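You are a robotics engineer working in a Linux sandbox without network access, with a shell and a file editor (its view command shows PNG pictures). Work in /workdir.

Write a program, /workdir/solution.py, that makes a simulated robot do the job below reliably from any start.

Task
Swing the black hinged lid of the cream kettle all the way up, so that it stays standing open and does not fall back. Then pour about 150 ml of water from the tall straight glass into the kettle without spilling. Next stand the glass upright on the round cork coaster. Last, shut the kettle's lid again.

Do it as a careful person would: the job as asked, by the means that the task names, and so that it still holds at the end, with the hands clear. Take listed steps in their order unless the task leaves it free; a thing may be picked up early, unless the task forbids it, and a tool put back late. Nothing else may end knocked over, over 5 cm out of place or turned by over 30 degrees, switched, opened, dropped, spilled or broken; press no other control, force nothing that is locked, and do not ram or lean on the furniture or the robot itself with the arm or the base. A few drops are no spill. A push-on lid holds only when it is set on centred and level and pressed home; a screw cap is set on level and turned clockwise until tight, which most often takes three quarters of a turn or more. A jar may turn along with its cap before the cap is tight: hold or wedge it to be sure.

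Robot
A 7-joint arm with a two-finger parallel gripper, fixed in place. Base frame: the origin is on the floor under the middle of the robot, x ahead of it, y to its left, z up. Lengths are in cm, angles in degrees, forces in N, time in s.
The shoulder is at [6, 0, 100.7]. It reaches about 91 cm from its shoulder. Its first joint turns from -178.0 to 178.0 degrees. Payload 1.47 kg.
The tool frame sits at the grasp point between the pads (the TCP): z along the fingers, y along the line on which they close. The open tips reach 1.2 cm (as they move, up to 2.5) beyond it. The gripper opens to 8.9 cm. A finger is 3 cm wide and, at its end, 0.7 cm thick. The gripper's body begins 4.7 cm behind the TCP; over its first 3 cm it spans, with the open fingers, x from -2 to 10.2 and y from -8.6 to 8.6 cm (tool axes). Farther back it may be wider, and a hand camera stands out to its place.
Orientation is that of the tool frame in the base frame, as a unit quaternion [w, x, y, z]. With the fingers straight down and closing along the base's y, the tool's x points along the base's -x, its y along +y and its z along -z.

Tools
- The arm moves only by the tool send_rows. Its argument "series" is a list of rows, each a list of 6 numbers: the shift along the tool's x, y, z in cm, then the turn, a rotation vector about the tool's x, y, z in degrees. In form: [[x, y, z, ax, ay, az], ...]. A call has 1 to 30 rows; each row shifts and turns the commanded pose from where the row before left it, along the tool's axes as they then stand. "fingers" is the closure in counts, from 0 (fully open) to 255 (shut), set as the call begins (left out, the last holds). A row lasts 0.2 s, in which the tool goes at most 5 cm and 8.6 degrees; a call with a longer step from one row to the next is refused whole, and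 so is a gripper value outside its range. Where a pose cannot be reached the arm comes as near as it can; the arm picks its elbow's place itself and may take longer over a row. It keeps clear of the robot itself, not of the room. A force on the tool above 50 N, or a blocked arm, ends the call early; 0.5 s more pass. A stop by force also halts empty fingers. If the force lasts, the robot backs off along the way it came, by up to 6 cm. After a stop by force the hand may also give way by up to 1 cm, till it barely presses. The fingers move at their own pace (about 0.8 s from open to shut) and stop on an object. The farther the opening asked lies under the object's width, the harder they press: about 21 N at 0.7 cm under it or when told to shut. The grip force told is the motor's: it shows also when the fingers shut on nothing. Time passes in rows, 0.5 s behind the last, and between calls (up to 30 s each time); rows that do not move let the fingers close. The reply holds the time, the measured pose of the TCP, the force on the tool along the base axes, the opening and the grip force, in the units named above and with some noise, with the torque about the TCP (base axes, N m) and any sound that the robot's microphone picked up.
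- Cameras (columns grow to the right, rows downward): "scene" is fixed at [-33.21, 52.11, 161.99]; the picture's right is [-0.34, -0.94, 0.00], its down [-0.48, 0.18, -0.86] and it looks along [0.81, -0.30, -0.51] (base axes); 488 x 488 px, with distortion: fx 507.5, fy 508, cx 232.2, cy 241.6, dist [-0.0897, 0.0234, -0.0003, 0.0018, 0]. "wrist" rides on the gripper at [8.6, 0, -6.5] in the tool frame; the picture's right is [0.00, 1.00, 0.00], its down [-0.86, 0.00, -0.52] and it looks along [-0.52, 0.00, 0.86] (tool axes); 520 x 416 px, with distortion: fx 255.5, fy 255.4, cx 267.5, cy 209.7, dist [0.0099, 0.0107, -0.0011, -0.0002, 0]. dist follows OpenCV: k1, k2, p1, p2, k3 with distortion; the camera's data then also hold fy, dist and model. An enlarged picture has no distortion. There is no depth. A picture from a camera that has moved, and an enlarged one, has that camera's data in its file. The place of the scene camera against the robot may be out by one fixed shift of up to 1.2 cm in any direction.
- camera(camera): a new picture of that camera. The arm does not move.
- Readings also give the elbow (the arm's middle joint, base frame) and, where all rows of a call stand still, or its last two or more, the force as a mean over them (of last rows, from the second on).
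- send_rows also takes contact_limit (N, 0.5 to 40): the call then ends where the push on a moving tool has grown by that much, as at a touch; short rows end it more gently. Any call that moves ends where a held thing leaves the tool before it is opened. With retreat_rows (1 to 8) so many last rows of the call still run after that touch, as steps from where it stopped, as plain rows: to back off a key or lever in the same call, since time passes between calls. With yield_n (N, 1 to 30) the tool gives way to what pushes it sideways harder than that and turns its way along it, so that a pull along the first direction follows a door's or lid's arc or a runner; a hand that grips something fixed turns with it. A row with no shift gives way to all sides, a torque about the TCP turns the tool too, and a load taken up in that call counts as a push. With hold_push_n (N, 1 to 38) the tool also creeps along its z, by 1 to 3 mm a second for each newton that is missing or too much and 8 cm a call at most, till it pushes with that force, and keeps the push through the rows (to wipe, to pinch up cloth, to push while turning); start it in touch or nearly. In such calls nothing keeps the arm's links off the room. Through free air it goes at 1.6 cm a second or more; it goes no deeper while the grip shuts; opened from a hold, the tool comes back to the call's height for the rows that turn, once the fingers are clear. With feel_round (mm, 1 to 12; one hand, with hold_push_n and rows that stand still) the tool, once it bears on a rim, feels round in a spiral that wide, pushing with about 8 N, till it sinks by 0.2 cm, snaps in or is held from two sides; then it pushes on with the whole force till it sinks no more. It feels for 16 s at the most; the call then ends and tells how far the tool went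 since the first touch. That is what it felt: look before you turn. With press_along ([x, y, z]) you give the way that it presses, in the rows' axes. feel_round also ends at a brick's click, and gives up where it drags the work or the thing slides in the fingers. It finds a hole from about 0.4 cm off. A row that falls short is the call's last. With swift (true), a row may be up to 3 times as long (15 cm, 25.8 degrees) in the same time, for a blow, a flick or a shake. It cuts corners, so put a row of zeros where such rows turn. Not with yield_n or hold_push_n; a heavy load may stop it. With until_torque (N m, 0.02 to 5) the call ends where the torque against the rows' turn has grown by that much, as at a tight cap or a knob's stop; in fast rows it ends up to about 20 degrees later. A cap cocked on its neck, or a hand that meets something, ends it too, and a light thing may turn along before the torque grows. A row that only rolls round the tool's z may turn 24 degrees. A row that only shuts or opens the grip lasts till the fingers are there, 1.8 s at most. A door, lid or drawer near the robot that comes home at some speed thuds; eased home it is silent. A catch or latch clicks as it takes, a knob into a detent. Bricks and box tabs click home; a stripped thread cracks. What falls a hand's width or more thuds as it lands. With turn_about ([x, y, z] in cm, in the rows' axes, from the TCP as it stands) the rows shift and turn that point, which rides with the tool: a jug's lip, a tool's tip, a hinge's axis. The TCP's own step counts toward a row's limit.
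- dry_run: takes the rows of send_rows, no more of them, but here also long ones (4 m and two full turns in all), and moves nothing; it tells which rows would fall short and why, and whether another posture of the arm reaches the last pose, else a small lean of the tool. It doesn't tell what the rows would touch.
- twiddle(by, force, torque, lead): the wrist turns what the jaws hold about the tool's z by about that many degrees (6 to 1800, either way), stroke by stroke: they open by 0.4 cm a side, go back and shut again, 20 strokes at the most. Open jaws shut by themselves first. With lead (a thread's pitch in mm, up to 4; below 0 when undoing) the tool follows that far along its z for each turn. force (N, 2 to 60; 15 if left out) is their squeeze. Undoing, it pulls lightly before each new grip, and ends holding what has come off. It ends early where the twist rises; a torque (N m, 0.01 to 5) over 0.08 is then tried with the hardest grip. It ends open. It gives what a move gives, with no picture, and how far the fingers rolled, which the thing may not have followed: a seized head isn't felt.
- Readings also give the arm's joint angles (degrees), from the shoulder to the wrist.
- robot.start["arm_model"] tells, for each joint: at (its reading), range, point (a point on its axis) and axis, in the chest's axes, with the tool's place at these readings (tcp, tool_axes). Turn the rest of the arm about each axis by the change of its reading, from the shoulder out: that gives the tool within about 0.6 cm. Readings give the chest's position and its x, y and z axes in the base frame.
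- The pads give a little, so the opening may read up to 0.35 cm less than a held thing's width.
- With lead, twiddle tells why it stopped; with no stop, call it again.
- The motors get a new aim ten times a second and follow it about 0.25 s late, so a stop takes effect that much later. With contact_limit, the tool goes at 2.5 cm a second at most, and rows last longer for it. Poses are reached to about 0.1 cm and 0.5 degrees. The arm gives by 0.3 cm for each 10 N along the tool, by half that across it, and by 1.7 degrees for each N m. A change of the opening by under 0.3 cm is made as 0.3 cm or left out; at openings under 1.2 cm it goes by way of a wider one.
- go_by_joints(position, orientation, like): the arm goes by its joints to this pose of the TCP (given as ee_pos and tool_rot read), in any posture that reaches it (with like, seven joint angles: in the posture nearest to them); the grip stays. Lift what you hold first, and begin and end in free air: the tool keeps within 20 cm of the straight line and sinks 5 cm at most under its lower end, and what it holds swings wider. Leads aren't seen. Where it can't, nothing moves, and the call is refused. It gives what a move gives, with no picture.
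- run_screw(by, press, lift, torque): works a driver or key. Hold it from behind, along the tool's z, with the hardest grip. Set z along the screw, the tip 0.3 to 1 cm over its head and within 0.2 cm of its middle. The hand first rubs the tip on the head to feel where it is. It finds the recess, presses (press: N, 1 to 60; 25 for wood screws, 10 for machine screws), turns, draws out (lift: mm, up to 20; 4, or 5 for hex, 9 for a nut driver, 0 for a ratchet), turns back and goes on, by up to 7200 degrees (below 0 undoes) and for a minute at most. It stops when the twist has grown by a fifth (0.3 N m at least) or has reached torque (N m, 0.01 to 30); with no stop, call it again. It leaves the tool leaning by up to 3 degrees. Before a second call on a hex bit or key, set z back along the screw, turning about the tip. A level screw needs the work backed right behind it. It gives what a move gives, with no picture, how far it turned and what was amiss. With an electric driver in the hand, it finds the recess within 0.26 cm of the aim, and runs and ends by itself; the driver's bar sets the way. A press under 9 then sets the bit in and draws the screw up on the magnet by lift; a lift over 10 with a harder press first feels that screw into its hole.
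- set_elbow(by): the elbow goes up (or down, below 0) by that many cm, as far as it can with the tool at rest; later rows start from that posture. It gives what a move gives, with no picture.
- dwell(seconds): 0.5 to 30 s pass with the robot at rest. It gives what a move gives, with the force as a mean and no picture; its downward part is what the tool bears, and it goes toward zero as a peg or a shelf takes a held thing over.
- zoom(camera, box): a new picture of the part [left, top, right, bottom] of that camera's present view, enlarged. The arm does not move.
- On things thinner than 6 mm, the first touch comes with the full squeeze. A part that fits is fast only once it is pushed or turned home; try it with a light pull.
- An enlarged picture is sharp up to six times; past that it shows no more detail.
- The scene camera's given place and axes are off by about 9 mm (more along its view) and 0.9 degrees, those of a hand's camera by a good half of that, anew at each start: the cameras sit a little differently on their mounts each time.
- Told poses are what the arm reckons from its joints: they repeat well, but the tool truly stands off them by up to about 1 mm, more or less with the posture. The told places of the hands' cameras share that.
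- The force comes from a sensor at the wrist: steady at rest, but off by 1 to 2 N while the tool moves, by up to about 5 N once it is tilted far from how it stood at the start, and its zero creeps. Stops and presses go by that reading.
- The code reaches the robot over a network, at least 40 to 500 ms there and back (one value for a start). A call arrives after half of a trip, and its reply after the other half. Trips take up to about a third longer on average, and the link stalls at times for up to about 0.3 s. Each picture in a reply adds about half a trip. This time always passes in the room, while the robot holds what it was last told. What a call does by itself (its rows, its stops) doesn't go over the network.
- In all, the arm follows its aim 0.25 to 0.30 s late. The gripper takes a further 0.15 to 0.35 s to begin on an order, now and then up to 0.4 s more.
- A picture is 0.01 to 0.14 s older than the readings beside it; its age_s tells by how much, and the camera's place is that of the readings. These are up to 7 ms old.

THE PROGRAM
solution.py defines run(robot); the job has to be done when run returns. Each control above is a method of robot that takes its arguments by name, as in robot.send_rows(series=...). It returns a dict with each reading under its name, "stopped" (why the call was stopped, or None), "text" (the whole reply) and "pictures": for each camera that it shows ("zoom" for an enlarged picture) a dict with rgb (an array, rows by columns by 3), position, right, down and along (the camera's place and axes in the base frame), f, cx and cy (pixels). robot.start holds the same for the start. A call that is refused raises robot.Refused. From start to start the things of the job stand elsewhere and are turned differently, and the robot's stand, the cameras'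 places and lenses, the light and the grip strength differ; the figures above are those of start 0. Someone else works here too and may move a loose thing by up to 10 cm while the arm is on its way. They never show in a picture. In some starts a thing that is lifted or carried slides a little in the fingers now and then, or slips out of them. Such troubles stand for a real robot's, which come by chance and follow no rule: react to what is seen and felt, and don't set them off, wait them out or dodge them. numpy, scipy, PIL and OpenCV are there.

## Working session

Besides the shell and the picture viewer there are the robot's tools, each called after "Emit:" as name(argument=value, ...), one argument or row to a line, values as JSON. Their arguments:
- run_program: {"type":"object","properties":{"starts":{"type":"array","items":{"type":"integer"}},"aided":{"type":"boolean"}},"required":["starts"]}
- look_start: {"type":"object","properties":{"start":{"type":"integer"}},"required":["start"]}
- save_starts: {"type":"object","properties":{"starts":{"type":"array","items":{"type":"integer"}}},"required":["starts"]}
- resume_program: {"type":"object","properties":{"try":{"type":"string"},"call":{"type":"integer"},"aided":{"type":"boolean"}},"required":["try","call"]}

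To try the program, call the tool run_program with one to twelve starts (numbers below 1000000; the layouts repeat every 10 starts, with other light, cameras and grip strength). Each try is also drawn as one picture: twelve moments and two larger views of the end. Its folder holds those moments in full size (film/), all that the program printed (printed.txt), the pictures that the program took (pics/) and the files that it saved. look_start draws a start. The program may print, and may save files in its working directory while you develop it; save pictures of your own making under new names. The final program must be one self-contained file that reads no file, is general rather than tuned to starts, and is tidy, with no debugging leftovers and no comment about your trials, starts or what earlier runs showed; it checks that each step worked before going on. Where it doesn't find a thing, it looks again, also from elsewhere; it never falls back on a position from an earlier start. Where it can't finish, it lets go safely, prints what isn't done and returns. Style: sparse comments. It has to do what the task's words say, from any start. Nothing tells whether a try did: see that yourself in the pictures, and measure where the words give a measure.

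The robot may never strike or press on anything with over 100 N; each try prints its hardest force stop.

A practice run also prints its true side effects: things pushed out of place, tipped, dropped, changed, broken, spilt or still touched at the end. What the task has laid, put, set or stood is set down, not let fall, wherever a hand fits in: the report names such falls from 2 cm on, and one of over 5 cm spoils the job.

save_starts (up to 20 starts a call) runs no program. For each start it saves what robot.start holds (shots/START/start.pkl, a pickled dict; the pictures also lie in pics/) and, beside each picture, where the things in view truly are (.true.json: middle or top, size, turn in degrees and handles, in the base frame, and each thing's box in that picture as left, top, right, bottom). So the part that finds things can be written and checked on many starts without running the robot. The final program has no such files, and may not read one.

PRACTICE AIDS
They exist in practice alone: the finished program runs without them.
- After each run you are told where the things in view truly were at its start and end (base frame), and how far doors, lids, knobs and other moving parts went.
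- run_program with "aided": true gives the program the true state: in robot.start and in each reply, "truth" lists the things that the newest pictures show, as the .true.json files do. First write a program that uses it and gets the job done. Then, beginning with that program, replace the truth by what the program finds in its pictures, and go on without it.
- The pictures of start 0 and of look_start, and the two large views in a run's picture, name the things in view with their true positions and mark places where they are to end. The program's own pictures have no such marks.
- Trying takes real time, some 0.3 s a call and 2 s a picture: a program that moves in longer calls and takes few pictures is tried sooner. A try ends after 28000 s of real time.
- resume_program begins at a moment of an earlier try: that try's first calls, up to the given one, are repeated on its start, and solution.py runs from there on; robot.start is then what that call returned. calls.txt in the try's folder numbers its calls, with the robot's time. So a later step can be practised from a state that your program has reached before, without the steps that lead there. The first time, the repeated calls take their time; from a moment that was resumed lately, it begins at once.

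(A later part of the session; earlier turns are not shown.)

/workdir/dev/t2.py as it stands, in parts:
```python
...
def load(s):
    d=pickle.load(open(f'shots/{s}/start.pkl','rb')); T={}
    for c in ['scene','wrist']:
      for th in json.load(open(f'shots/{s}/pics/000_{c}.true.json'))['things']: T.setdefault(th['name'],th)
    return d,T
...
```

```bash
cd /workdir; ls; ls dev runs; cat dev/base.py dev/kin.py
```

```text
dev
pics
runs
shots
solution.py
start0
dev:
base.py
data.py
e1.py
e2.py
e3.py
e4.py
e5.py
e6.py
kin.py
mont.py
mounts008.pkl
t1.py
t2.py
t3.py
t4.py
t5.py
t6.py
vis.py

runs:
002_start0
003_start0
004_start0
005_start0
006_start0
007_start0
008_start0
008_start1
008_start2
008_start3
008_start4
008_start5
008_start6
008_start7
008_start8
008_start9
import numpy as np, cv2, pickle, time
from scipy.spatial.transform import Rotation as Rot, Slerp

UP = np.array([0., 0., 1.])
def unit(v):
    v = np.asarray(v, float); return v / np.linalg.norm(v)
def rot(axis, deg):
    return Rot.from_rotvec(unit(axis) * np.radians(deg)).as_matrix()
def q2R(q): return Rot.from_quat([q[1], q[2], q[3], q[0]]).as_matrix()
def R2q(R):
    x, y, z, w = Rot.from_matrix(R).as_quat(); return [float(w), float(x), float(y), float(z)]
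def frame(z, xhint):
    z = unit(z); y = unit(np.cross(z, xhint)); return np.column_stack([np.cross(y, z), y, z])

class Arm:
    def __init__(s, robot):
        s.robot = robot; s.take(robot.start); s.sync()
    def take(s, r):
        s.r = r
        if 'ee_pos' in r:
            s.mp = np.array(r['ee_pos'], float); s.mR = q2R(r['tool_rot'])
        return r
    def sync(s): s.p, s.R = s.mp.copy(), s.mR.copy()
    def follow(s, poses, **kw):
        rows = []; p, R = s.p, s.R
        for q, Q in poses:
            rows.append([*map(float, R.T @ (q - p)), *map(float, np.degrees(Rot.from_matrix(R.T @ Q).as_rotvec()))]); p, R = q, Q
        for i in range(0, len(rows), 30):
            r = s.take(s.robot.send_rows(series=rows[i:i + 30], **kw))
            if r['stopped']:
                print('STOPPED', r['stopped']); s.sync(); return r
        s.p, s.R = p, R
        return r
    def line(s, p, R=None, step=3., turn=6.):
        R = s.R if R is None else R; p = np.asarray(p, float)
        rv = Rot.from_matrix(s.R.T @ R).as_rotvec()
        n = max(1, int(np.ceil(max(np.linalg.norm(p - s.p) / step, np.degrees(np.linalg.norm(rv)) / turn))))
        return [(s.p + (p - s.p) * t, s.R @ Rot.from_rotvec(rv * t).as_matrix()) for t in np.arange(1, n + 1) / n]
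    def move(s, p, R=None, step=3., turn=6., **kw):
        return s.follow(s.line(p, R, step, turn), **kw)
    def joints(s, p, R, like=None):
        kw = {} if like is None else {'like': [float(a) for a in like]}
        r = s.take(s.robot.go_by_joints(position=[float(a) for a in p], orientation=R2q(R), **kw)); s.sync(); return r
    def err(s):
        return np.round(s.mp - s.p, 2), np.round(np.degrees(Rot.from_matrix(s.mR @ s.R.T).as_rotvec()), 2)
CAMP = np.array([8.6, 0, -6.5]); CAMA = unit([-0.516, 0, 0.857])
def look_pose(target, dist, az, el):
    """tool pose whose camera looks at target along azimuth az (deg), el degrees below level; camera on the robot's side/top"""
    h = np.array([np.cos(np.radians(az)), np.sin(np.radians(az)), 0])
    a = h * np.cos(np.radians(el)) - UP * np.sin(np.radians(el))
    up = h * np.sin(np.radians(el)) + UP * np.cos(np.radians(el))
    return a, up
def truth(r): return {t['name']: t for t in r.get('truth', [])}
def hdir(az): return np.array([np.cos(np.radians(az)), np.sin(np.radians(az)), 0.])
def azof(v): return float(np.degrees(np.arctan2(v[1], v[0])))
def aim(az, pitch):
    return frame(hdir(az) * np.cos(np.radians(pitch)) - UP * np.sin(np.radians(pitch)), hdir(az) * np.sin(np.radians(pitch)) + UP * np.cos(np.radians(pitch)))
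def brief(r):
    return ' '.join(f"{k}={r[k]}" for k in r if k not in ('text', 'pictures', 'truth', 'chest position', 'chest axes', 'arm_model', 'tool_rot') and r[k] is not None)
class Kin:
    def __init__(s, start):
        m = start['arm_model']
        s.q0 = np.array(m['at'], float); s.lo, s.hi = np.array(m['range'], float).T
        C = np.array(start['chest axes'], float).T; o = np.array(start['chest position'], float)
        s.pt = np.array(m['point']) @ C.T + o; s.ax = np.array([unit(C @ a) for a in m['axis']])
        s.tcp = C @ np.array(m['tcp']) + o; s.R0 = C @ np.array(m['tool_axes']).T
        s.K = [np.cross(np.eye(3), a) for a in s.ax]
    def fk(s, q):
        R = np.eye(3); t = np.zeros(3); pts = np.empty((7, 3)); axs = np.empty((7, 3))
        for i, a in enumerate(np.radians(q - s.q0)):
            pts[i] = R @ s.pt[i] + t; axs[i] = R @ s.ax[i]
            R = R @ (np.eye(3) + np.sin(a) * s.K[i] + (1 - np.cos(a)) * s.K[i] @ s.K[i])
            t = pts[i] - R @ s.pt[i]
        return R @ s.tcp + t, R @ s.R0, pts, axs
    def ik(s, p, R, q, rest=None, its=60):
        q = np.array(q, float)
        for i in range(its):
            P, Q, pts, axs = s.fk(q)
            e = np.r_[(p - P) / 30, cv2.Rodrigues(R @ Q.T)[0].ravel()]
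            J = np.vstack([np.cross(axs, P - pts).T / 30, axs.T])
            Ji = J.T @ np.linalg.inv(J @ J.T + 1e-3 * np.eye(6))
            dq = np.degrees(Ji @ e)
            if rest is not None and i < its - 15:
                dq += 0.3 * (np.eye(7) - Ji @ J) @ (rest - q)
            elif np.abs(e).max() < 2e-3: return q
            q = np.clip(q + dq / max(1, np.abs(dq).max() / 20), s.lo + 3, s.hi - 3)
        return None
```

```bash
cd /workdir; cat dev/vis.py; cat dev/data.py dev/mont.py
```

```text
import numpy as np, cv2
from scipy.optimize import least_squares, minimize
from scipy.spatial.transform import Rotation as Rot

UP = np.array([0., 0., 1.])
CAM_AT = np.array([8.6, 0., -6.5])
CAM_AXES = np.array([[0, -.857, -.516], [1, 0, 0], [0, -.516, .857]])
LID_Z, LID_R = 21.3, 5.9
HANDLE = np.array([[7.4, 0, 19.45], [8.1, 0, 19.5], [8.8, 0, 19.5], [9.6, 0, 19.4], [10.4, 0, 19.], [11.1, 0, 18.4],
                   [11.6, 0, 17.5], [11.9, 0, 16.3], [12., 0, 15.], [12.05, 0, 13.5], [12.1, 0, 12.]]) + [.3, 0, 0]
HANDLE_R = 1.17
COASTER_R, COASTER_H = 5., .6


def turn(rotvec):
    return cv2.Rodrigues(np.asarray(rotvec, float))[0]


def blur(img, sigma):
    return cv2.GaussianBlur(img, (0, 0), sigma)


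def circle(radius, n):
    a = np.arange(n) * 2 * np.pi / n
    return radius * np.column_stack([np.cos(a), np.sin(a), np.zeros(n)])


class View:
    """One picture with its camera model; mount is the camera's error (shift, turn) in its own axes."""

    def __init__(self, pic, mount=np.zeros(6), opening=None):
        self.rgb = np.asarray(pic['rgb'], np.float32)
        self.grey = self.rgb.mean(2)
        self.f = np.array([pic['f'], pic.get('fy', pic['f'])], float)
        self.c = np.array([pic['cx'], pic['cy']], float) - 0.5
        self.dist = np.array(pic.get('dist', np.zeros(5)), float)
        u, _, vt = np.linalg.svd(np.column_stack([pic['right'], pic['down'], pic['along']]))
        self.told = np.array(pic['position'], float), u @ vt
        self.correct(np.zeros(6))
        self.free = np.ones(self.grey.shape, np.float32)
        if opening is not None:
            self.mask_fingers(opening)
        self.correct(mount)

    def correct(self, mount):
        pos, axes = self.told
        self.pos, self.axes = pos + axes @ mount[:3], axes @ turn(np.radians(mount[3:]))

    def mask_fingers(self, opening):
        gap, tip = opening / 2 - .6, 3.2 - 1.3 * (opening / 8.9) ** 2
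        for side in (-1, 1):
            tool = np.array([[x, side * y, z] for x in (-2., 2.1)
                             for y, z in ((gap, tip), (gap + 2, tip), (gap - .5, -5), (gap + 6, -5))])
            uv = self.project(self.pos + (tool - CAM_AT) @ CAM_AXES @ self.axes.T)
            cv2.fillConvexPoly(self.free, cv2.convexHull(uv.astype(np.int32)), 0)

    def project(self, points):
        cam = (points - self.pos) @ self.axes
        xy = np.clip(cam[..., :2] / np.maximum(cam[..., 2:], 1e-3), -2, 2)
        x, y = xy[..., 0], xy[..., 1]
        k1, k2, p1, p2, k3 = self.dist
        r2 = x * x + y * y
        k = 1 + r2 * (k1 + r2 * (k2 + r2 * k3))
        bent = np.stack([x * k + 2 * p1 * x * y + p2 * (r2 + 2 * x * x),
                         y * k + 2 * p2 * x * y + p1 * (r2 + 2 * y * y)], -1)
        return np.where(cam[..., 2:] > 1e-3, bent * self.f + self.c, -1e3)

    def sample(self, img, points):
        """The picture's values at 3D points, and where these are in sight."""
        uv = self.project(points).astype(np.float32)
        flat = uv.reshape(-1, uv.shape[-2], 2)
        values = cv2.remap(img, flat, None, cv2.INTER_LINEAR, borderMode=cv2.BORDER_REPLICATE)
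        seen = cv2.remap(self.free, flat, None, cv2.INTER_LINEAR) > .99
        return values.reshape(uv.shape[:-1] + img.shape[2:]), seen.reshape(uv.shape[:-1])


def grid(centre, half, step):
    s = np.arange(-half, half + step / 2, step)
    x, y = np.meshgrid(s, s)
    return centre + np.stack([x, y, 0 * x], -1)


def grain(view, plane):
    """Fine texture of a picture laid onto a level plane."""
    img, seen = view.sample(np.log(blur(view.grey, .6) + 10), plane)
    return np.clip(blur(img, 1) - blur(img, 5), -.08, .08), seen


def match_grain(a, b, reach, half=14):
    """Places (column, row) that show the same texture in two top views, each with a 2x2 weight."""
    found = []
    edge = half + reach
    whole = cv2.erode((a[1] & b[1]).astype(np.uint8), np.ones((2 * half + 9,) * 2, np.uint8))
    for y in range(edge, len(whole) - edge, half):
        for x in range(edge, len(whole) - edge, half):
            if not whole[y, x]:
                continue
            fit = cv2.matchTemplate(b[0][y - edge:y + edge + 1, x - edge:x + edge + 1],
                                    a[0][y - half:y + half + 1, x - half:x + half + 1], cv2.TM_CCOEFF_NORMED)
            _, best, _, (i, j) = cv2.minMaxLoc(fit)
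            if best < .6 or not (0 < i < 2 * reach and 0 < j < 2 * reach):
                continue
            n = fit[j - 1:j + 2, i - 1:i + 2].astype(float)
            xy = (n[0, 2] + n[2, 0] - n[0, 0] - n[2, 2]) / 4
            bend = np.array([[2 * best - n[1, 0] - n[1, 2], xy], [xy, 2 * best - n[0, 1] - n[2, 1]]])
            if np.linalg.eigvalsh(bend)[0] > .01:
                peak = np.linalg.solve(bend, [(n[1, 2] - n[1, 0]) / 2, (n[2, 1] - n[0, 1]) / 2])
                weight = np.linalg.cholesky(bend / (1.05 - best)).T
                found.append(([x, y], np.array([x + i - reach, y + j - reach]) + peak, weight))
    return found


def calibrate(views, centre, step=.18):
    """The hand camera's mount error and the worktop's height, such that all views agree on its grain."""
    x = np.r_[np.zeros(6), centre[2]]
    prior, spread = x.copy(), np.array([.4, .4, .4, .5, .5, .5, 1.])
    for reach, scales in ((14, (4, 1.5)), (6, (1.5, .6)), (3, (.5,))):
        plane = grid(np.r_[centre[:2], x[6]], 30, step)
        tops = [grain(v, plane) for v in views]
        pairs = []
        for i, a in enumerate(views):
            for j, b in enumerate(views[:i]):
                found = match_grain(tops[i], tops[j], reach)
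                if len(found) > 3:
                    pa, pb, weight = map(np.array, zip(*found))
                    rays = [(plane[0, 0] + step * np.c_[p, np.zeros(len(p))] - v.pos) @ v.axes for p, v in ((pa, a), (pb, b))]
                    pairs.append((a, b, rays, weight))
        if not pairs:
            return x[:6], x[6], 0

        def misfit(x):
            for v in views:
                v.correct(x[:6])
            out = []
            for a, b, rays, weight in pairs:
                hits = []
                for v, ray in zip((a, b), rays):
                    ray = ray @ v.axes.T
                    hits.append(v.pos[:2] + ray[:, :2] * (x[6] - v.pos[2]) / ray[:, 2:])
                out.append(np.einsum('nij,nj->ni', weight, hits[0] - hits[1]) / step)
            return np.concatenate(out)

        for scale in scales:
            for _ in range(4):
                trust = 1 / (1 + (misfit(x) ** 2).sum(1, keepdims=True) / scale ** 2)
                x = least_squares(lambda x: np.r_[(misfit(x) * trust).ravel(), (x - prior) / spread], x, max_nfev=3).x
        agree = int((np.linalg.norm(misfit(x), axis=1) < .5).sum())
    return x[:6], x[6], agree


def peaks(score, count, apart):
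    """The highest places of a map as (score, row, column), at least apart cells from each other."""
    score, out = score.astype(np.float32), []
    for _ in range(count):
        _, best, _, (i, j) = cv2.minMaxLoc(score)
        out.append((best, j, i))
        cv2.circle(score, (i, j), apart, -1e3, -1)
    return out


def kettle_guesses(view, centre, top):
    """Places where a dark disc at lid height stands free on a light body."""
    plane = grid(np.r_[centre[:2], top + LID_Z], 85, 1.)
    light = np.log(blur(view.grey, 1) + 10)
    towards = (view.pos - plane) * [1, 1, 0]
    towards /= np.linalg.norm(towards, axis=2, keepdims=True) + 1e-6
    across = np.cross(UP, towards)
    lid = [view.sample(light, plane + d) for d in np.r_[circle(1.8, 4), circle(3.9, 10)]]
    around = [view.sample(light, plane + d)[0] for d in circle(8.2, 14)]
    body = [view.sample(light, plane + (6 + .075 * drop) * (np.cos(a) * towards + np.sin(a) * across) - drop * UP)[0]
            for a in (-.7, -.25, .25, .7) for drop in (3, 7, 11, 15)]
    dark = np.quantile([v for v, _ in lid], .8, axis=0)
    score = np.minimum(np.quantile(around, .3, axis=0) - dark, .6) + np.quantile(body, .3, axis=0) - dark
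    score[np.mean([s for _, s in lid], axis=0) < .9] = 0
    return [(s, plane[j, i] - LID_Z * UP) for s, j, i in peaks(blur(score.astype(np.float32), .7), 3, 10) if s > .8]


def kettle_outline(view, foot, yaw):
    """Points on the edges of lid and handle, each with its outward direction."""
    axes = turn(UP * np.radians(yaw))
    out = circle(1, 60)[np.r_[4:22, 39:57]] @ axes.T
    points, normals = [foot + LID_Z * UP + LID_R * out], [out]
    mid = foot + HANDLE @ axes.T
    side = np.cross(np.gradient(mid, axis=0), mid - view.pos)
    side /= np.linalg.norm(side, axis=1, keepdims=True)
    for s in (-side, side):
        points.append(mid + HANDLE_R * s)
        normals.append(s)
    return np.concatenate(points), np.concatenate(normals)


def step_edges(view, img, points, normals, reach):
    """How far along each normal the picture rises most steeply, and how clear that step is (0 to 1)."""
    s = np.linspace(-reach - .3, reach + .3, int(2 * reach / .04) + 16)
    values, seen = view.sample(img, points[:, None] + s[:, None] * normals[:, None])
    slope = np.gradient(cv2.GaussianBlur(values, (15, 1), 2), axis=1)[:, 7:-7]
    k = slope.argmax(1) + 7
    rows = np.arange(len(k))
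    inner, outer = values[rows, k - 7], values[rows, k + 7]
    clear = np.clip((outer - inner) / (outer + inner + 20) * 5, 0, 1)
    return s[k], clear * seen.all(1) * (k > 7) * (k < len(s) - 8), seen.all(1)


def fit_kettle(views, foot, yaw=None):
    """The kettle's foot point and the direction of its handle, with the share of its outline that fits."""
    if yaw is None:
        def handle_contrast(a):
            total = 0
            for v in views:
                p, n = (part[36:] for part in kettle_outline(v, foot, a))
                (inner, outer), seen = v.sample(np.log(v.grey + 10), np.array([p - HANDLE_R * n, p + .9 * n]))
                total += (np.clip(outer - inner, -.5, .5) * seen.all(0)).sum()
            return total
        yaw = max(range(0, 360, 3), key=handle_contrast)
    x = np.array([foot[0], foot[1], yaw, 0.])
    for reach in (1.6, 1.6, .9, .5, .4):
        found = []
        for v in views:
            p, n = kettle_outline(v, np.r_[x[:2], foot[2]], x[2])
            s, clear, seen = step_edges(v, v.grey, p, n, reach)
            found.append((p + s[:, None] * n, n, clear, seen))

        def misfit(x):
            return np.concatenate([((kettle_outline(v, np.r_[x[:2], foot[2]], x[2])[0] - p) * n).sum(1) + x[3]
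                                   for v, (p, n, _, _) in zip(views, found)])

        clear, seen = (np.concatenate([f[k] for f in found]) for k in (2, 3))
        x = least_squares(lambda x: np.r_[misfit(x) * clear, x[3]], x, loss='cauchy', f_scale=reach / 5).x
    good = (np.abs(misfit(x)) < .2) & (clear > .3)
    return np.r_[x[:2], foot[2]], x[2], good.sum() / max(seen.sum(), 45)


def ring_map(view, plane, radius, step):
    """For each place of a level plane: how well a thin dark ring lies round it, and how much of it is in sight."""
    img, seen = view.sample(np.log(view.grey + 10), plane)
    img = blur(img, .7)
    gap = max(.3, 2.4 * np.linalg.norm(view.pos - plane[len(plane) // 2, len(plane) // 2]) / view.f[0]) / step

    def moved(a, d):
        return cv2.warpAffine(a, np.float32([[1, 0, -d[0]], [0, 1, -d[1]]]), a.shape[::-1])

    seen = cv2.erode(seen.astype(np.float32), np.ones((7, 7)))
    total, sight = np.zeros_like(img), np.zeros_like(img)
    for d in circle(1, 48)[:24]:
        dip = np.clip(np.minimum(moved(img, d * gap), moved(img, -d * gap)) - img, -.04, .16) / .16 * seen
        for end in (-d, d):
            total += moved(dip, end * radius / step) / 48
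            sight += moved(seen, end * radius / step) / 48
    return total, sight


def find_rings(views, centre, z, radius, half, count=1, step=.12):
    """Glass rims at height z as (score, middle); a score of 1 is a clear ring in every view."""
    plane = grid(np.r_[centre[:2], z], half + radius + 1, step)
    maps = [ring_map(v, plane, radius, step) for v in views]
    score = sum(m[0] for m in maps) / np.maximum(sum(m[1] for m in maps), min(.45 * len(views) + .35, 1.7))
    return [(s, plane[j, i]) for s, j, i in peaks(score, count, int(5 / step))]


def cork_map(view, plane, step):
    """For each place of the worktop: how much a disc round it looks like cork, and how much of it is in sight."""
    rgb, seen = view.sample(view.rgb, plane)
    log = np.log(rgb + 10)
    warm = blur(log[..., 0] - log[..., 2], 1.5)
    red = blur(log[..., 0] - log[..., 1], 1.5)
    woody = (warm > .25) & (red > .2 * warm) & (red < .65 * warm) & seen
    fine = blur(log[..., 1], .15 / step) - blur(log[..., 1], .45 / step)
    gy, gx = np.gradient(fine)
    xx, yy, xy = (blur(a, .5 / step) for a in (gx * gx, gy * gy, gx * gy))
    speckle = np.sqrt(np.maximum((xx + yy) / 2 - np.hypot((xx - yy) / 2, xy), 1e-9))
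    usual = np.median(speckle[woody]) if woody.any() else 1.
    cork = np.clip(np.log(speckle / usual) - .15, 0, .6) / .6 * woody

    def disc(a, radius):
        kernel = cv2.getStructuringElement(cv2.MORPH_ELLIPSE, (2 * round(radius / step) + 1,) * 2)
        return cv2.filter2D(a.astype(np.float32), -1, kernel.astype(np.float32), borderType=cv2.BORDER_CONSTANT) / kernel.sum()

    return disc(cork, COASTER_R), disc(seen, COASTER_R)


def find_coaster(views, centre, top, half, step=.15):
    plane = grid(np.r_[centre[:2], top + COASTER_H], half + COASTER_R + 2, step)
    maps = [cork_map(v, plane, step) for v in views]
    score = sum(m[0] for m in maps) / np.maximum(sum(m[1] for m in maps), min(.4 * len(views) + .45, 1.7))
    return [(s, plane[j, i]) for s, j, i in peaks(score, 2, int(8 / step))]
import json, glob, pickle, numpy as np
from PIL import Image
def pic(f):
    p=json.load(open(f[:-4]+'.json')); p['rgb']=np.array(Image.open(f).convert('RGB')); return p
def pics(run, kind): return [pic(f) for f in sorted(glob.glob(f'{run}/pics/*_{kind}.png'))]
def truth(s):
    T={}
    for c in ['scene','wrist']:
        for th in json.load(open(f'shots/{s%10}/pics/000_{c}.true.json'))['things']: T.setdefault(th['name'],th)
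    lid=T['kettle lid']; a=np.radians(T['kettle']['yaw']); ex=np.array([np.cos(a),np.sin(a),0]); ey=np.array([-ex[1],ex[0],0])
    c=np.array(lid['centre'])
    return dict(c=c,ex=ex,ey=ey,yaw=T['kettle']['yaw'],glass=np.array(T['tall glass']['centre']),coaster=np.array(T['coaster']['top']),goblet=c+18*ex-15.1*ey,knob=np.array(lid['handles'][0]),pivot=np.array(lid['pivot']))
np.set_printoptions(precision=2, suppress=True, linewidth=200)
import sys, glob
from PIL import Image, ImageDraw
out=sys.argv[1]; cols=int(sys.argv[2]); sc=float(sys.argv[3]); fs=sys.argv[4:]
ims=[Image.open(f).convert('RGB') for f in fs]
ims=[i.resize((int(i.width*sc),int(i.height*sc)),Image.LANCZOS) for i in ims]
W=max(i.width for i in ims);H=max(i.height for i in ims)
M=Image.new('RGB',(W*cols,H*((len(ims)+cols-1)//cols)))
for k,(i,f) in enumerate(zip(ims,fs)):
    M.paste(i,((k%cols)*W,(k//cols)*H)); ImageDraw.Draw(M).text(((k%cols)*W+3,(k//cols)*H+3),f.split('/')[-1][:-4],fill=(0,0,255))
M.save(out)
```

```bash
cd /workdir; cat dev/e4.py; echo ------; cat dev/e6.py
```

```text
def run(robot):
    A = Arm(robot); T = truth(robot.start); K = Kin(robot.start)
    lid = T['kettle lid']; c = np.array(lid['centre']); ex = unit(np.array(lid['pivot']) - c); ey = np.cross(UP, ex)
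    az = azof(ey); S = np.array([6, 0, 0.]); piv = np.array(lid['pivot']); knob = np.array(lid['handles'][0])
    def goq(q, d=0):
        q = np.array(q, float); p, R = K.fk(q)[:2]
        try: A.joints(p, R, q)
        except robot.Refused as e:
            print('split', d)
            if d > 3: raise
            goq((q + A.r['joint angles']) / 2, d + 1); goq(q, d + 1)
    def go(p, R):
        a = azof(p - R[:, 2] * 25 - S); seed = np.array([a, 10, 0, 100, 0, 0, 0.])
        goq(K.ik(p, R, seed, seed))
    def cnt(w): return int(round(np.interp(w, [0, 1.89, 3.67, 5.39, 7.21, 8.89], [255, 200, 150, 100, 50, 0])))
    def still(n=3, **kw): return A.take(robot.send_rows(series=[[0] * 6] * n, **kw))
    goq([azof(c - S), -10, 0, 70, 0, 100, 0])
    R = aim(az, 45); corner = R @ np.array([-1.5, 0, 2.45])
    p = knob - UP * 1.0 - corner
    go(p + UP * 6 - ey * 4, R)
    A.move(p + UP * 2, R, fingers=cnt(4)); A.move(p, R, step=.5, contact_limit=5); still(5, fingers=255)
    A.follow([(piv + rot(ey, a) @ (p - piv), rot(ey, a) @ R) for a in np.linspace(0, 82, 21)[1:]])
    still(4, fingers=cnt(3.6)); A.move(A.p + ex * 4 - ey * 3, step=1); A.move(A.p + UP * 5 - ey * 8, fingers=0)
    g = np.array(T['tall glass']['centre']); g[2] = 91
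    ga = azof(g - S) - 30; Rg = aim(ga, 20); pg = g + UP * 8.0
    A.move(c - ey * 16 + UP * 10, aim(az, 20)); print(brief(A.r))
    ph = pg - hdir(ga) * 8 + UP * 12
    seed = np.array([azof(g - S) + 30, 10, 0, 140, 70, -60, -25.]); goq(K.ik(ph, Rg, seed, seed)); print(brief(A.r)); robot.camera(camera='wrist')
    print(brief(A.move(pg - hdir(ga) * 8, Rg))); robot.camera(camera='wrist')
    print(brief(A.move(pg, Rg, step=1, contact_limit=4)))
    W = lambda n, t=3: print(n, robot.dwell(seconds=t)['text'].replace('\n', ' ').split('width')[0].split('tool_rot')[0][:8], (lambda r: (r['mean force'], r['wrist_torque'], r['joint angles'], r['width']))(robot.dwell(seconds=t)))
    def W(n, t=3):
        r = robot.dwell(seconds=t); print(n, r['t'], r['mean force'], r['wrist_torque'], np.round(r['joint angles']), r['width'])
    W('empty'); still(5, fingers=255); robot.camera(camera='wrist')
    A.move(pg + UP * 4, step=.5); W('full'); robot.zoom(camera='wrist', box=[130, 180, 400, 396])
    G = Rg.T  # glass axes in the tool
    def pose(th, lipx=-2.5):
        Q = rot(ey, th); u = Q @ UP; lz = 112.2 + np.interp(th, [0, 45, 80, 90], [16, 9, 4.2, 3.5])
        lip = c * [1, 1, 0] + ex * (lipx - np.interp(th, [0, 35], [4, 0])) + UP * lz
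        return lip - 3.15 * (Q @ ex) - 7 * u, Q @ aim(az, 20)
    print(brief(A.move(c - ex * 10 - ey * 12 + UP * 9, aim(az, 20), step=1.5, turn=3)))
    print(brief(A.move(*pose(0), step=1.5))); W('upright', 5); robot.camera(camera='wrist')
    th = 0
    for t1 in (40, 50, 55, 60, 64, 68, 70, 72):
        A.follow([pose(t) for t in np.linspace(th, t1, int((t1 - th) / (3 if t1 < 45 else .7)) + 2)[1:]]); th = t1
        robot.camera(camera='wrist')
        if t1 in (50, 64, 72): robot.zoom(camera='scene', box=[20, 130, 200, 310])
        W(t1, 2); W(t1, 2); print(A.err(), truth(robot.camera(camera='scene')).get('tall glass'))
    A.follow([pose(t) for t in np.linspace(th, 0, 25)[1:]]); W('upright', 5); robot.camera(camera='wrist'); robot.zoom(camera='wrist', box=[130, 180, 400, 396])
    A.move(c - ex * 10 - ey * 12 + UP * 9, aim(az, 20), step=1.5, turn=3); robot.camera(camera='wrist')
    A.move(pg + UP * 4, Rg, step=1.5, turn=3); W('rest'); W('rest')
    print(brief(A.move(pg - UP * .5, step=.3, contact_limit=2))); still(5, fingers=0); W('empty')
    A.move(pg - hdir(ga) * 8, Rg); robot.camera(camera='wrist'); robot.zoom(camera='scene', box=[120, 290, 220, 390])
------
def run(robot):
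    A = Arm(robot); T = truth(robot.start); K = Kin(robot.start)
    lid = T['kettle lid']; c = np.array(lid['centre']); ex = unit(np.array(lid['pivot']) - c); ey = np.cross(UP, ex)
    S = np.array([6, 0, 0.]); az = azof(c - S); knob = np.array(lid['handles'][0])
    def goq(q, d=0):
        q = np.array(q, float); p, R = K.fk(q)[:2]
        try: A.joints(p, R, q)
        except robot.Refused as e:
            print('split', d)
            if d > 3: raise
            goq((q + A.r['joint angles']) / 2, d + 1); goq(q, d + 1)
    def go(p, R):
        a = azof(p - R[:, 2] * 25 - S); seed = np.array([a, 10, 0, 100, 0, 0, 0.])
        goq(K.ik(p, R, seed, seed))
    def shot():
        r = robot.camera(camera='wrist'); print(np.round(A.r['joint angles']), A.err(), A.r['wrist_force'])
    def W(n, t=3):
        r = robot.dwell(seconds=t); print(n, r['t'], r['mean force'], r['wrist_torque'])
    W('start')
    go(S + hdir(az) * 45 + UP * 131, aim(az, 60)); shot()
    for roll in (65, -65):
        A.move(A.p, aim(az, 60) @ rot(UP, roll), turn=8); shot()
    A.move(S + hdir(az + 22) * 47 + UP * 125, aim(az - 15, 35)); shot()
    A.move(S + hdir(az - 16) * 47 + UP * 125, aim(az + 20, 35)); shot()
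    A.move(S + hdir(az) * 40 + UP * 120, aim(az, 22)); shot(); robot.camera(camera='scene')
    R = aim(azof(ey), 45); p = knob - UP * 1.0 - R @ np.array([-1.5, 0, 2.45])
    A.move(p + UP * 7 - ey * 8, R); shot()
    A.move(p + UP * 6 - ey * 2, R); shot(); robot.zoom(camera='wrist', box=[140, 110, 400, 318])
    A.move(c - ey * 16 + UP * 14, aim(azof(ey), 20))
    for i in range(4): W('up', 5)
    p0 = A.p
    for th in (40, 60, 80):
        A.move(p0, rot(ey, th) @ aim(azof(ey), 20)); W(th); W(th)
    A.move(p0, aim(azof(ey), 20))
    for i in range(4): W('up', 5)
    print(A.r['joint angles'])
```

```bash
cd /workdir; python3 -c "
import pickle,numpy as np
s=pickle.load(open('shots/0/start.pkl','rb'))
print(s.keys()); print(s['arm_model']); print({k:(v if k!='rgb' else v.shape) for k,v in s['pictures']['wrist'].items()})
for i in range(10):
    s=pickle.load(open(f'shots/{i}/start.pkl','rb')); print(i, s['ee_pos'], s['joint angles'], s['pictures']['scene']['position'], s['pictures']['scene']['along'], s['chest position'])
"; ls runs/006_start0 runs/006_start0/pics | head -150 | tr '\n' ' '; cat shots/0/pics/000_scene.true.json | head -c 3000; nproc; free -g
```

```text
dict_keys(['stopped', 'text', 't', 'ee_pos', 'tool_rot', 'wrist_force', 'wrist_torque', 'width', 'grasp_force', 'joint angles', 'elbow', 'chest position', 'chest axes', 'pictures', 'arm_model'])
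{'at': [25.65, 28.65, 125.91, 53.09, -36.0, 138.73, -53.62], 'range': [[-175.0, 175.0], [-116.0, 118.0], [-175.0, 175.0], [-3.0, 181.0], [-175.0, 175.0], [-95.0, 178.0], [-175.0, 175.0]], 'point': [[6.0, 0.0, 0.0], [6.0, 0.0, 0.0], [18.66, 6.08, 25.71], [14.39, 8.74, 27.19], [7.44, 25.83, 57.07], [7.44, 25.83, 57.07], [2.91, 31.94, 47.37]], 'axis': [[0.0, 0.0, 1.0], [-0.4328, 0.9015, 0.0], [0.4322, 0.2075, 0.8776], [-0.3869, -0.8364, 0.3883], [-0.3918, 0.5303, 0.7518], [-0.8037, -0.5951, 0.001], [-0.0009, -0.0003, -1.0]], 'slides': [False, False, False, False, False, False, False], 'tcp': [2.89, 31.93, 32.39], 'tool_axes': [[-1.0, -0.0023, 0.0009], [-0.0023, 1.0, -0.0003], [-0.0009, -0.0003, -1.0]]}
{'position': array([ -5.76,  31.9 , 139.53]), 'right': array([-2.7e-03,  1.0e+00, -5.0e-04]), 'down': array([0.8567, 0.0026, 0.5158]), 'along': array([ 0.5158,  0.0009, -0.8567]), 'f': 255.5, 'cx': 267.5, 'cy': 209.7, 'fy': 255.4, 'dist': array([ 0.0099,  0.0107, -0.0011, -0.0002,  0.    ]), 'model': 'radial', 'age_s': 0.033, 'rgb': (416, 520, 3)}
0 [2.89, 31.93, 133.1] [25.6, 28.6, 125.9, 53.1, -36.0, 138.7, -53.6] [-33.21  52.11 161.99] [ 0.8075 -0.2954 -0.5105] [-0.0, -0.0, 100.71]
1 [3.52, 31.85, 133.09] [20.3, 26.5, 124.7, 54.0, -32.6, 137.1, -57.0] [ 82.18  12.3  178.95] [-0.5729  0.3672 -0.7328] [0.01, -0.01, 100.71]
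2 [30.26, 10.65, 133.09] [77.9, -20.9, -30.0, 66.7, -13.6, 130.6, -139.5] [ 55.09 -69.32 163.14] [-0.1078  0.812  -0.5736] [-0.01, -0.01, 100.7]
3 [5.02, 31.64, 133.09] [123.2, -7.1, -25.5, 57.7, -3.9, 128.5, -84.7] [ 87.73  12.92 175.64] [-0.6687  0.2499 -0.7003] [0.01, -0.01, 100.7]
4 [29.96, 11.74, 122.92] [58.9, -33.3, -17.4, 100.2, -10.1, 111.5, -139.6] [-30.57  68.41 177.43] [ 0.5215 -0.3193 -0.7913] [-0.01, -0.01, 100.7]
5 [31.48, 5.76, 133.12] [79.9, -24.5, -33.9, 66.6, -18.4, 132.5, -144.2] [ -4.69  33.16 180.91] [ 0.6278 -0.0889 -0.7733] [0.0, -0.0, 100.7]
6 [19.25, 25.62, 133.14] [62.2, -11.8, 0.2, 63.4, 0.2, 128.2, -117.5] [ -5.26  65.79 176.73] [ 0.5881 -0.3862 -0.7107] [-0.0, 0.01, 100.69]
7 [18.37, 34.58, 133.07] [73.5, 6.8, -4.1, 41.5, 0.7, 131.6, -110.2] [ 52.26 -27.85 167.59] [-0.1761  0.75   -0.6376] [-0.01, 0.0, 100.7]
8 [17.5, 26.84, 133.08] [61.3, -11.1, 3.9, 62.8, 1.0, 128.3, -114.2] [ -9.15  49.83 181.24] [ 0.6174 -0.3039 -0.7256] [-0.0, -0.03, 100.69]
9 [31.86, 3.71, 133.07] [83.8, -26.8, -35.9, 66.1, -21.7, 134.2, -144.2] [ -6.67  41.65 180.7 ] [ 0.65   -0.219  -0.7277] [-0.0, -0.0, 100.7]
runs/006_start0: calls.txt film film.png pics printed.txt solution.py  runs/006_start0/pics: 000_scene.json 000_scene.png 000_wrist.json 000_wrist.png 016_wrist.json 016_wrist.png 018_wrist.json 018_wrist.png 024_wrist.json 024_wrist.png 028_zoom.json 028_zoom.png 034_wrist.json 034_wrist.png 036_wrist.json 036_wrist.png 040_scene.json 040_scene.png 042_wrist.json 042_wrist.png 043_zoom.json 043_zoom.png 047_scene.json 047_scene.png 049_wrist.json 049_wrist.png 053_scene.json 053_scene.png 055_wrist.json 055_wrist.png 059_scene.json 059_scene.png 061_wrist.json 061_wrist.png 062_zoom.json 062_zoom.png 066_scene.json 066_scene.png 068_wrist.json 068_wrist.png 072_scene.json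 072_scene.png 074_wrist.json 074_wrist.png 078_scene.json 078_scene.png 080_wrist.json 080_wrist.png 081_zoom.json 081_zoom.png 085_scene.json 085_scene.png 089_wrist.json 089_wrist.png 090_zoom.json 090_zoom.png 092_wrist.json 092_wrist.png 102_wrist.json 102_wrist.png 103_zoom.json 103_zoom.png {"time_s": 0.0, "things": [{"name": "kettle lid", "centre": [54.0, 44.8, 112.5], "handles": [[52.8, 45.9, 114.8]], "moves": "turns", "axis": [0.71, 0.71, 0.0], "pivot": [58.1, 40.6, 112.5], "now": -0.0, "shut_open": [0.0, 82.0], "box": [77, 216, 140, 249]}, {"name": "tall glass", "centre": [36.7, 38.4, 98.5], "size": [6.4, 6.2, 15.0], "yaw": 17.0, "tilt": 0, "foot_top_z": [91.0, 106.0], "box": [147, 295, 187, 380]}, {"name": "kettle", "centre": [56.0, 42.8, 102.4], "size": [21.9, 15.6, 19.6], "yaw": -45.0, "tilt": 0, "foot_top_z": [92.6, 112.2], "handles": [[62.6, 36.1, 103.9]], "box": [77, 214, 156, 340]}, {"name": "coaster", "top": [22.8, 31.3, 91.6], "size": [8.0, 8.0], "yaw": 143.0}]}2
               total        used        free      shared  buff/cache   available
Mem:               3           0           3           0           0           3
Swap:              0           0           0
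```

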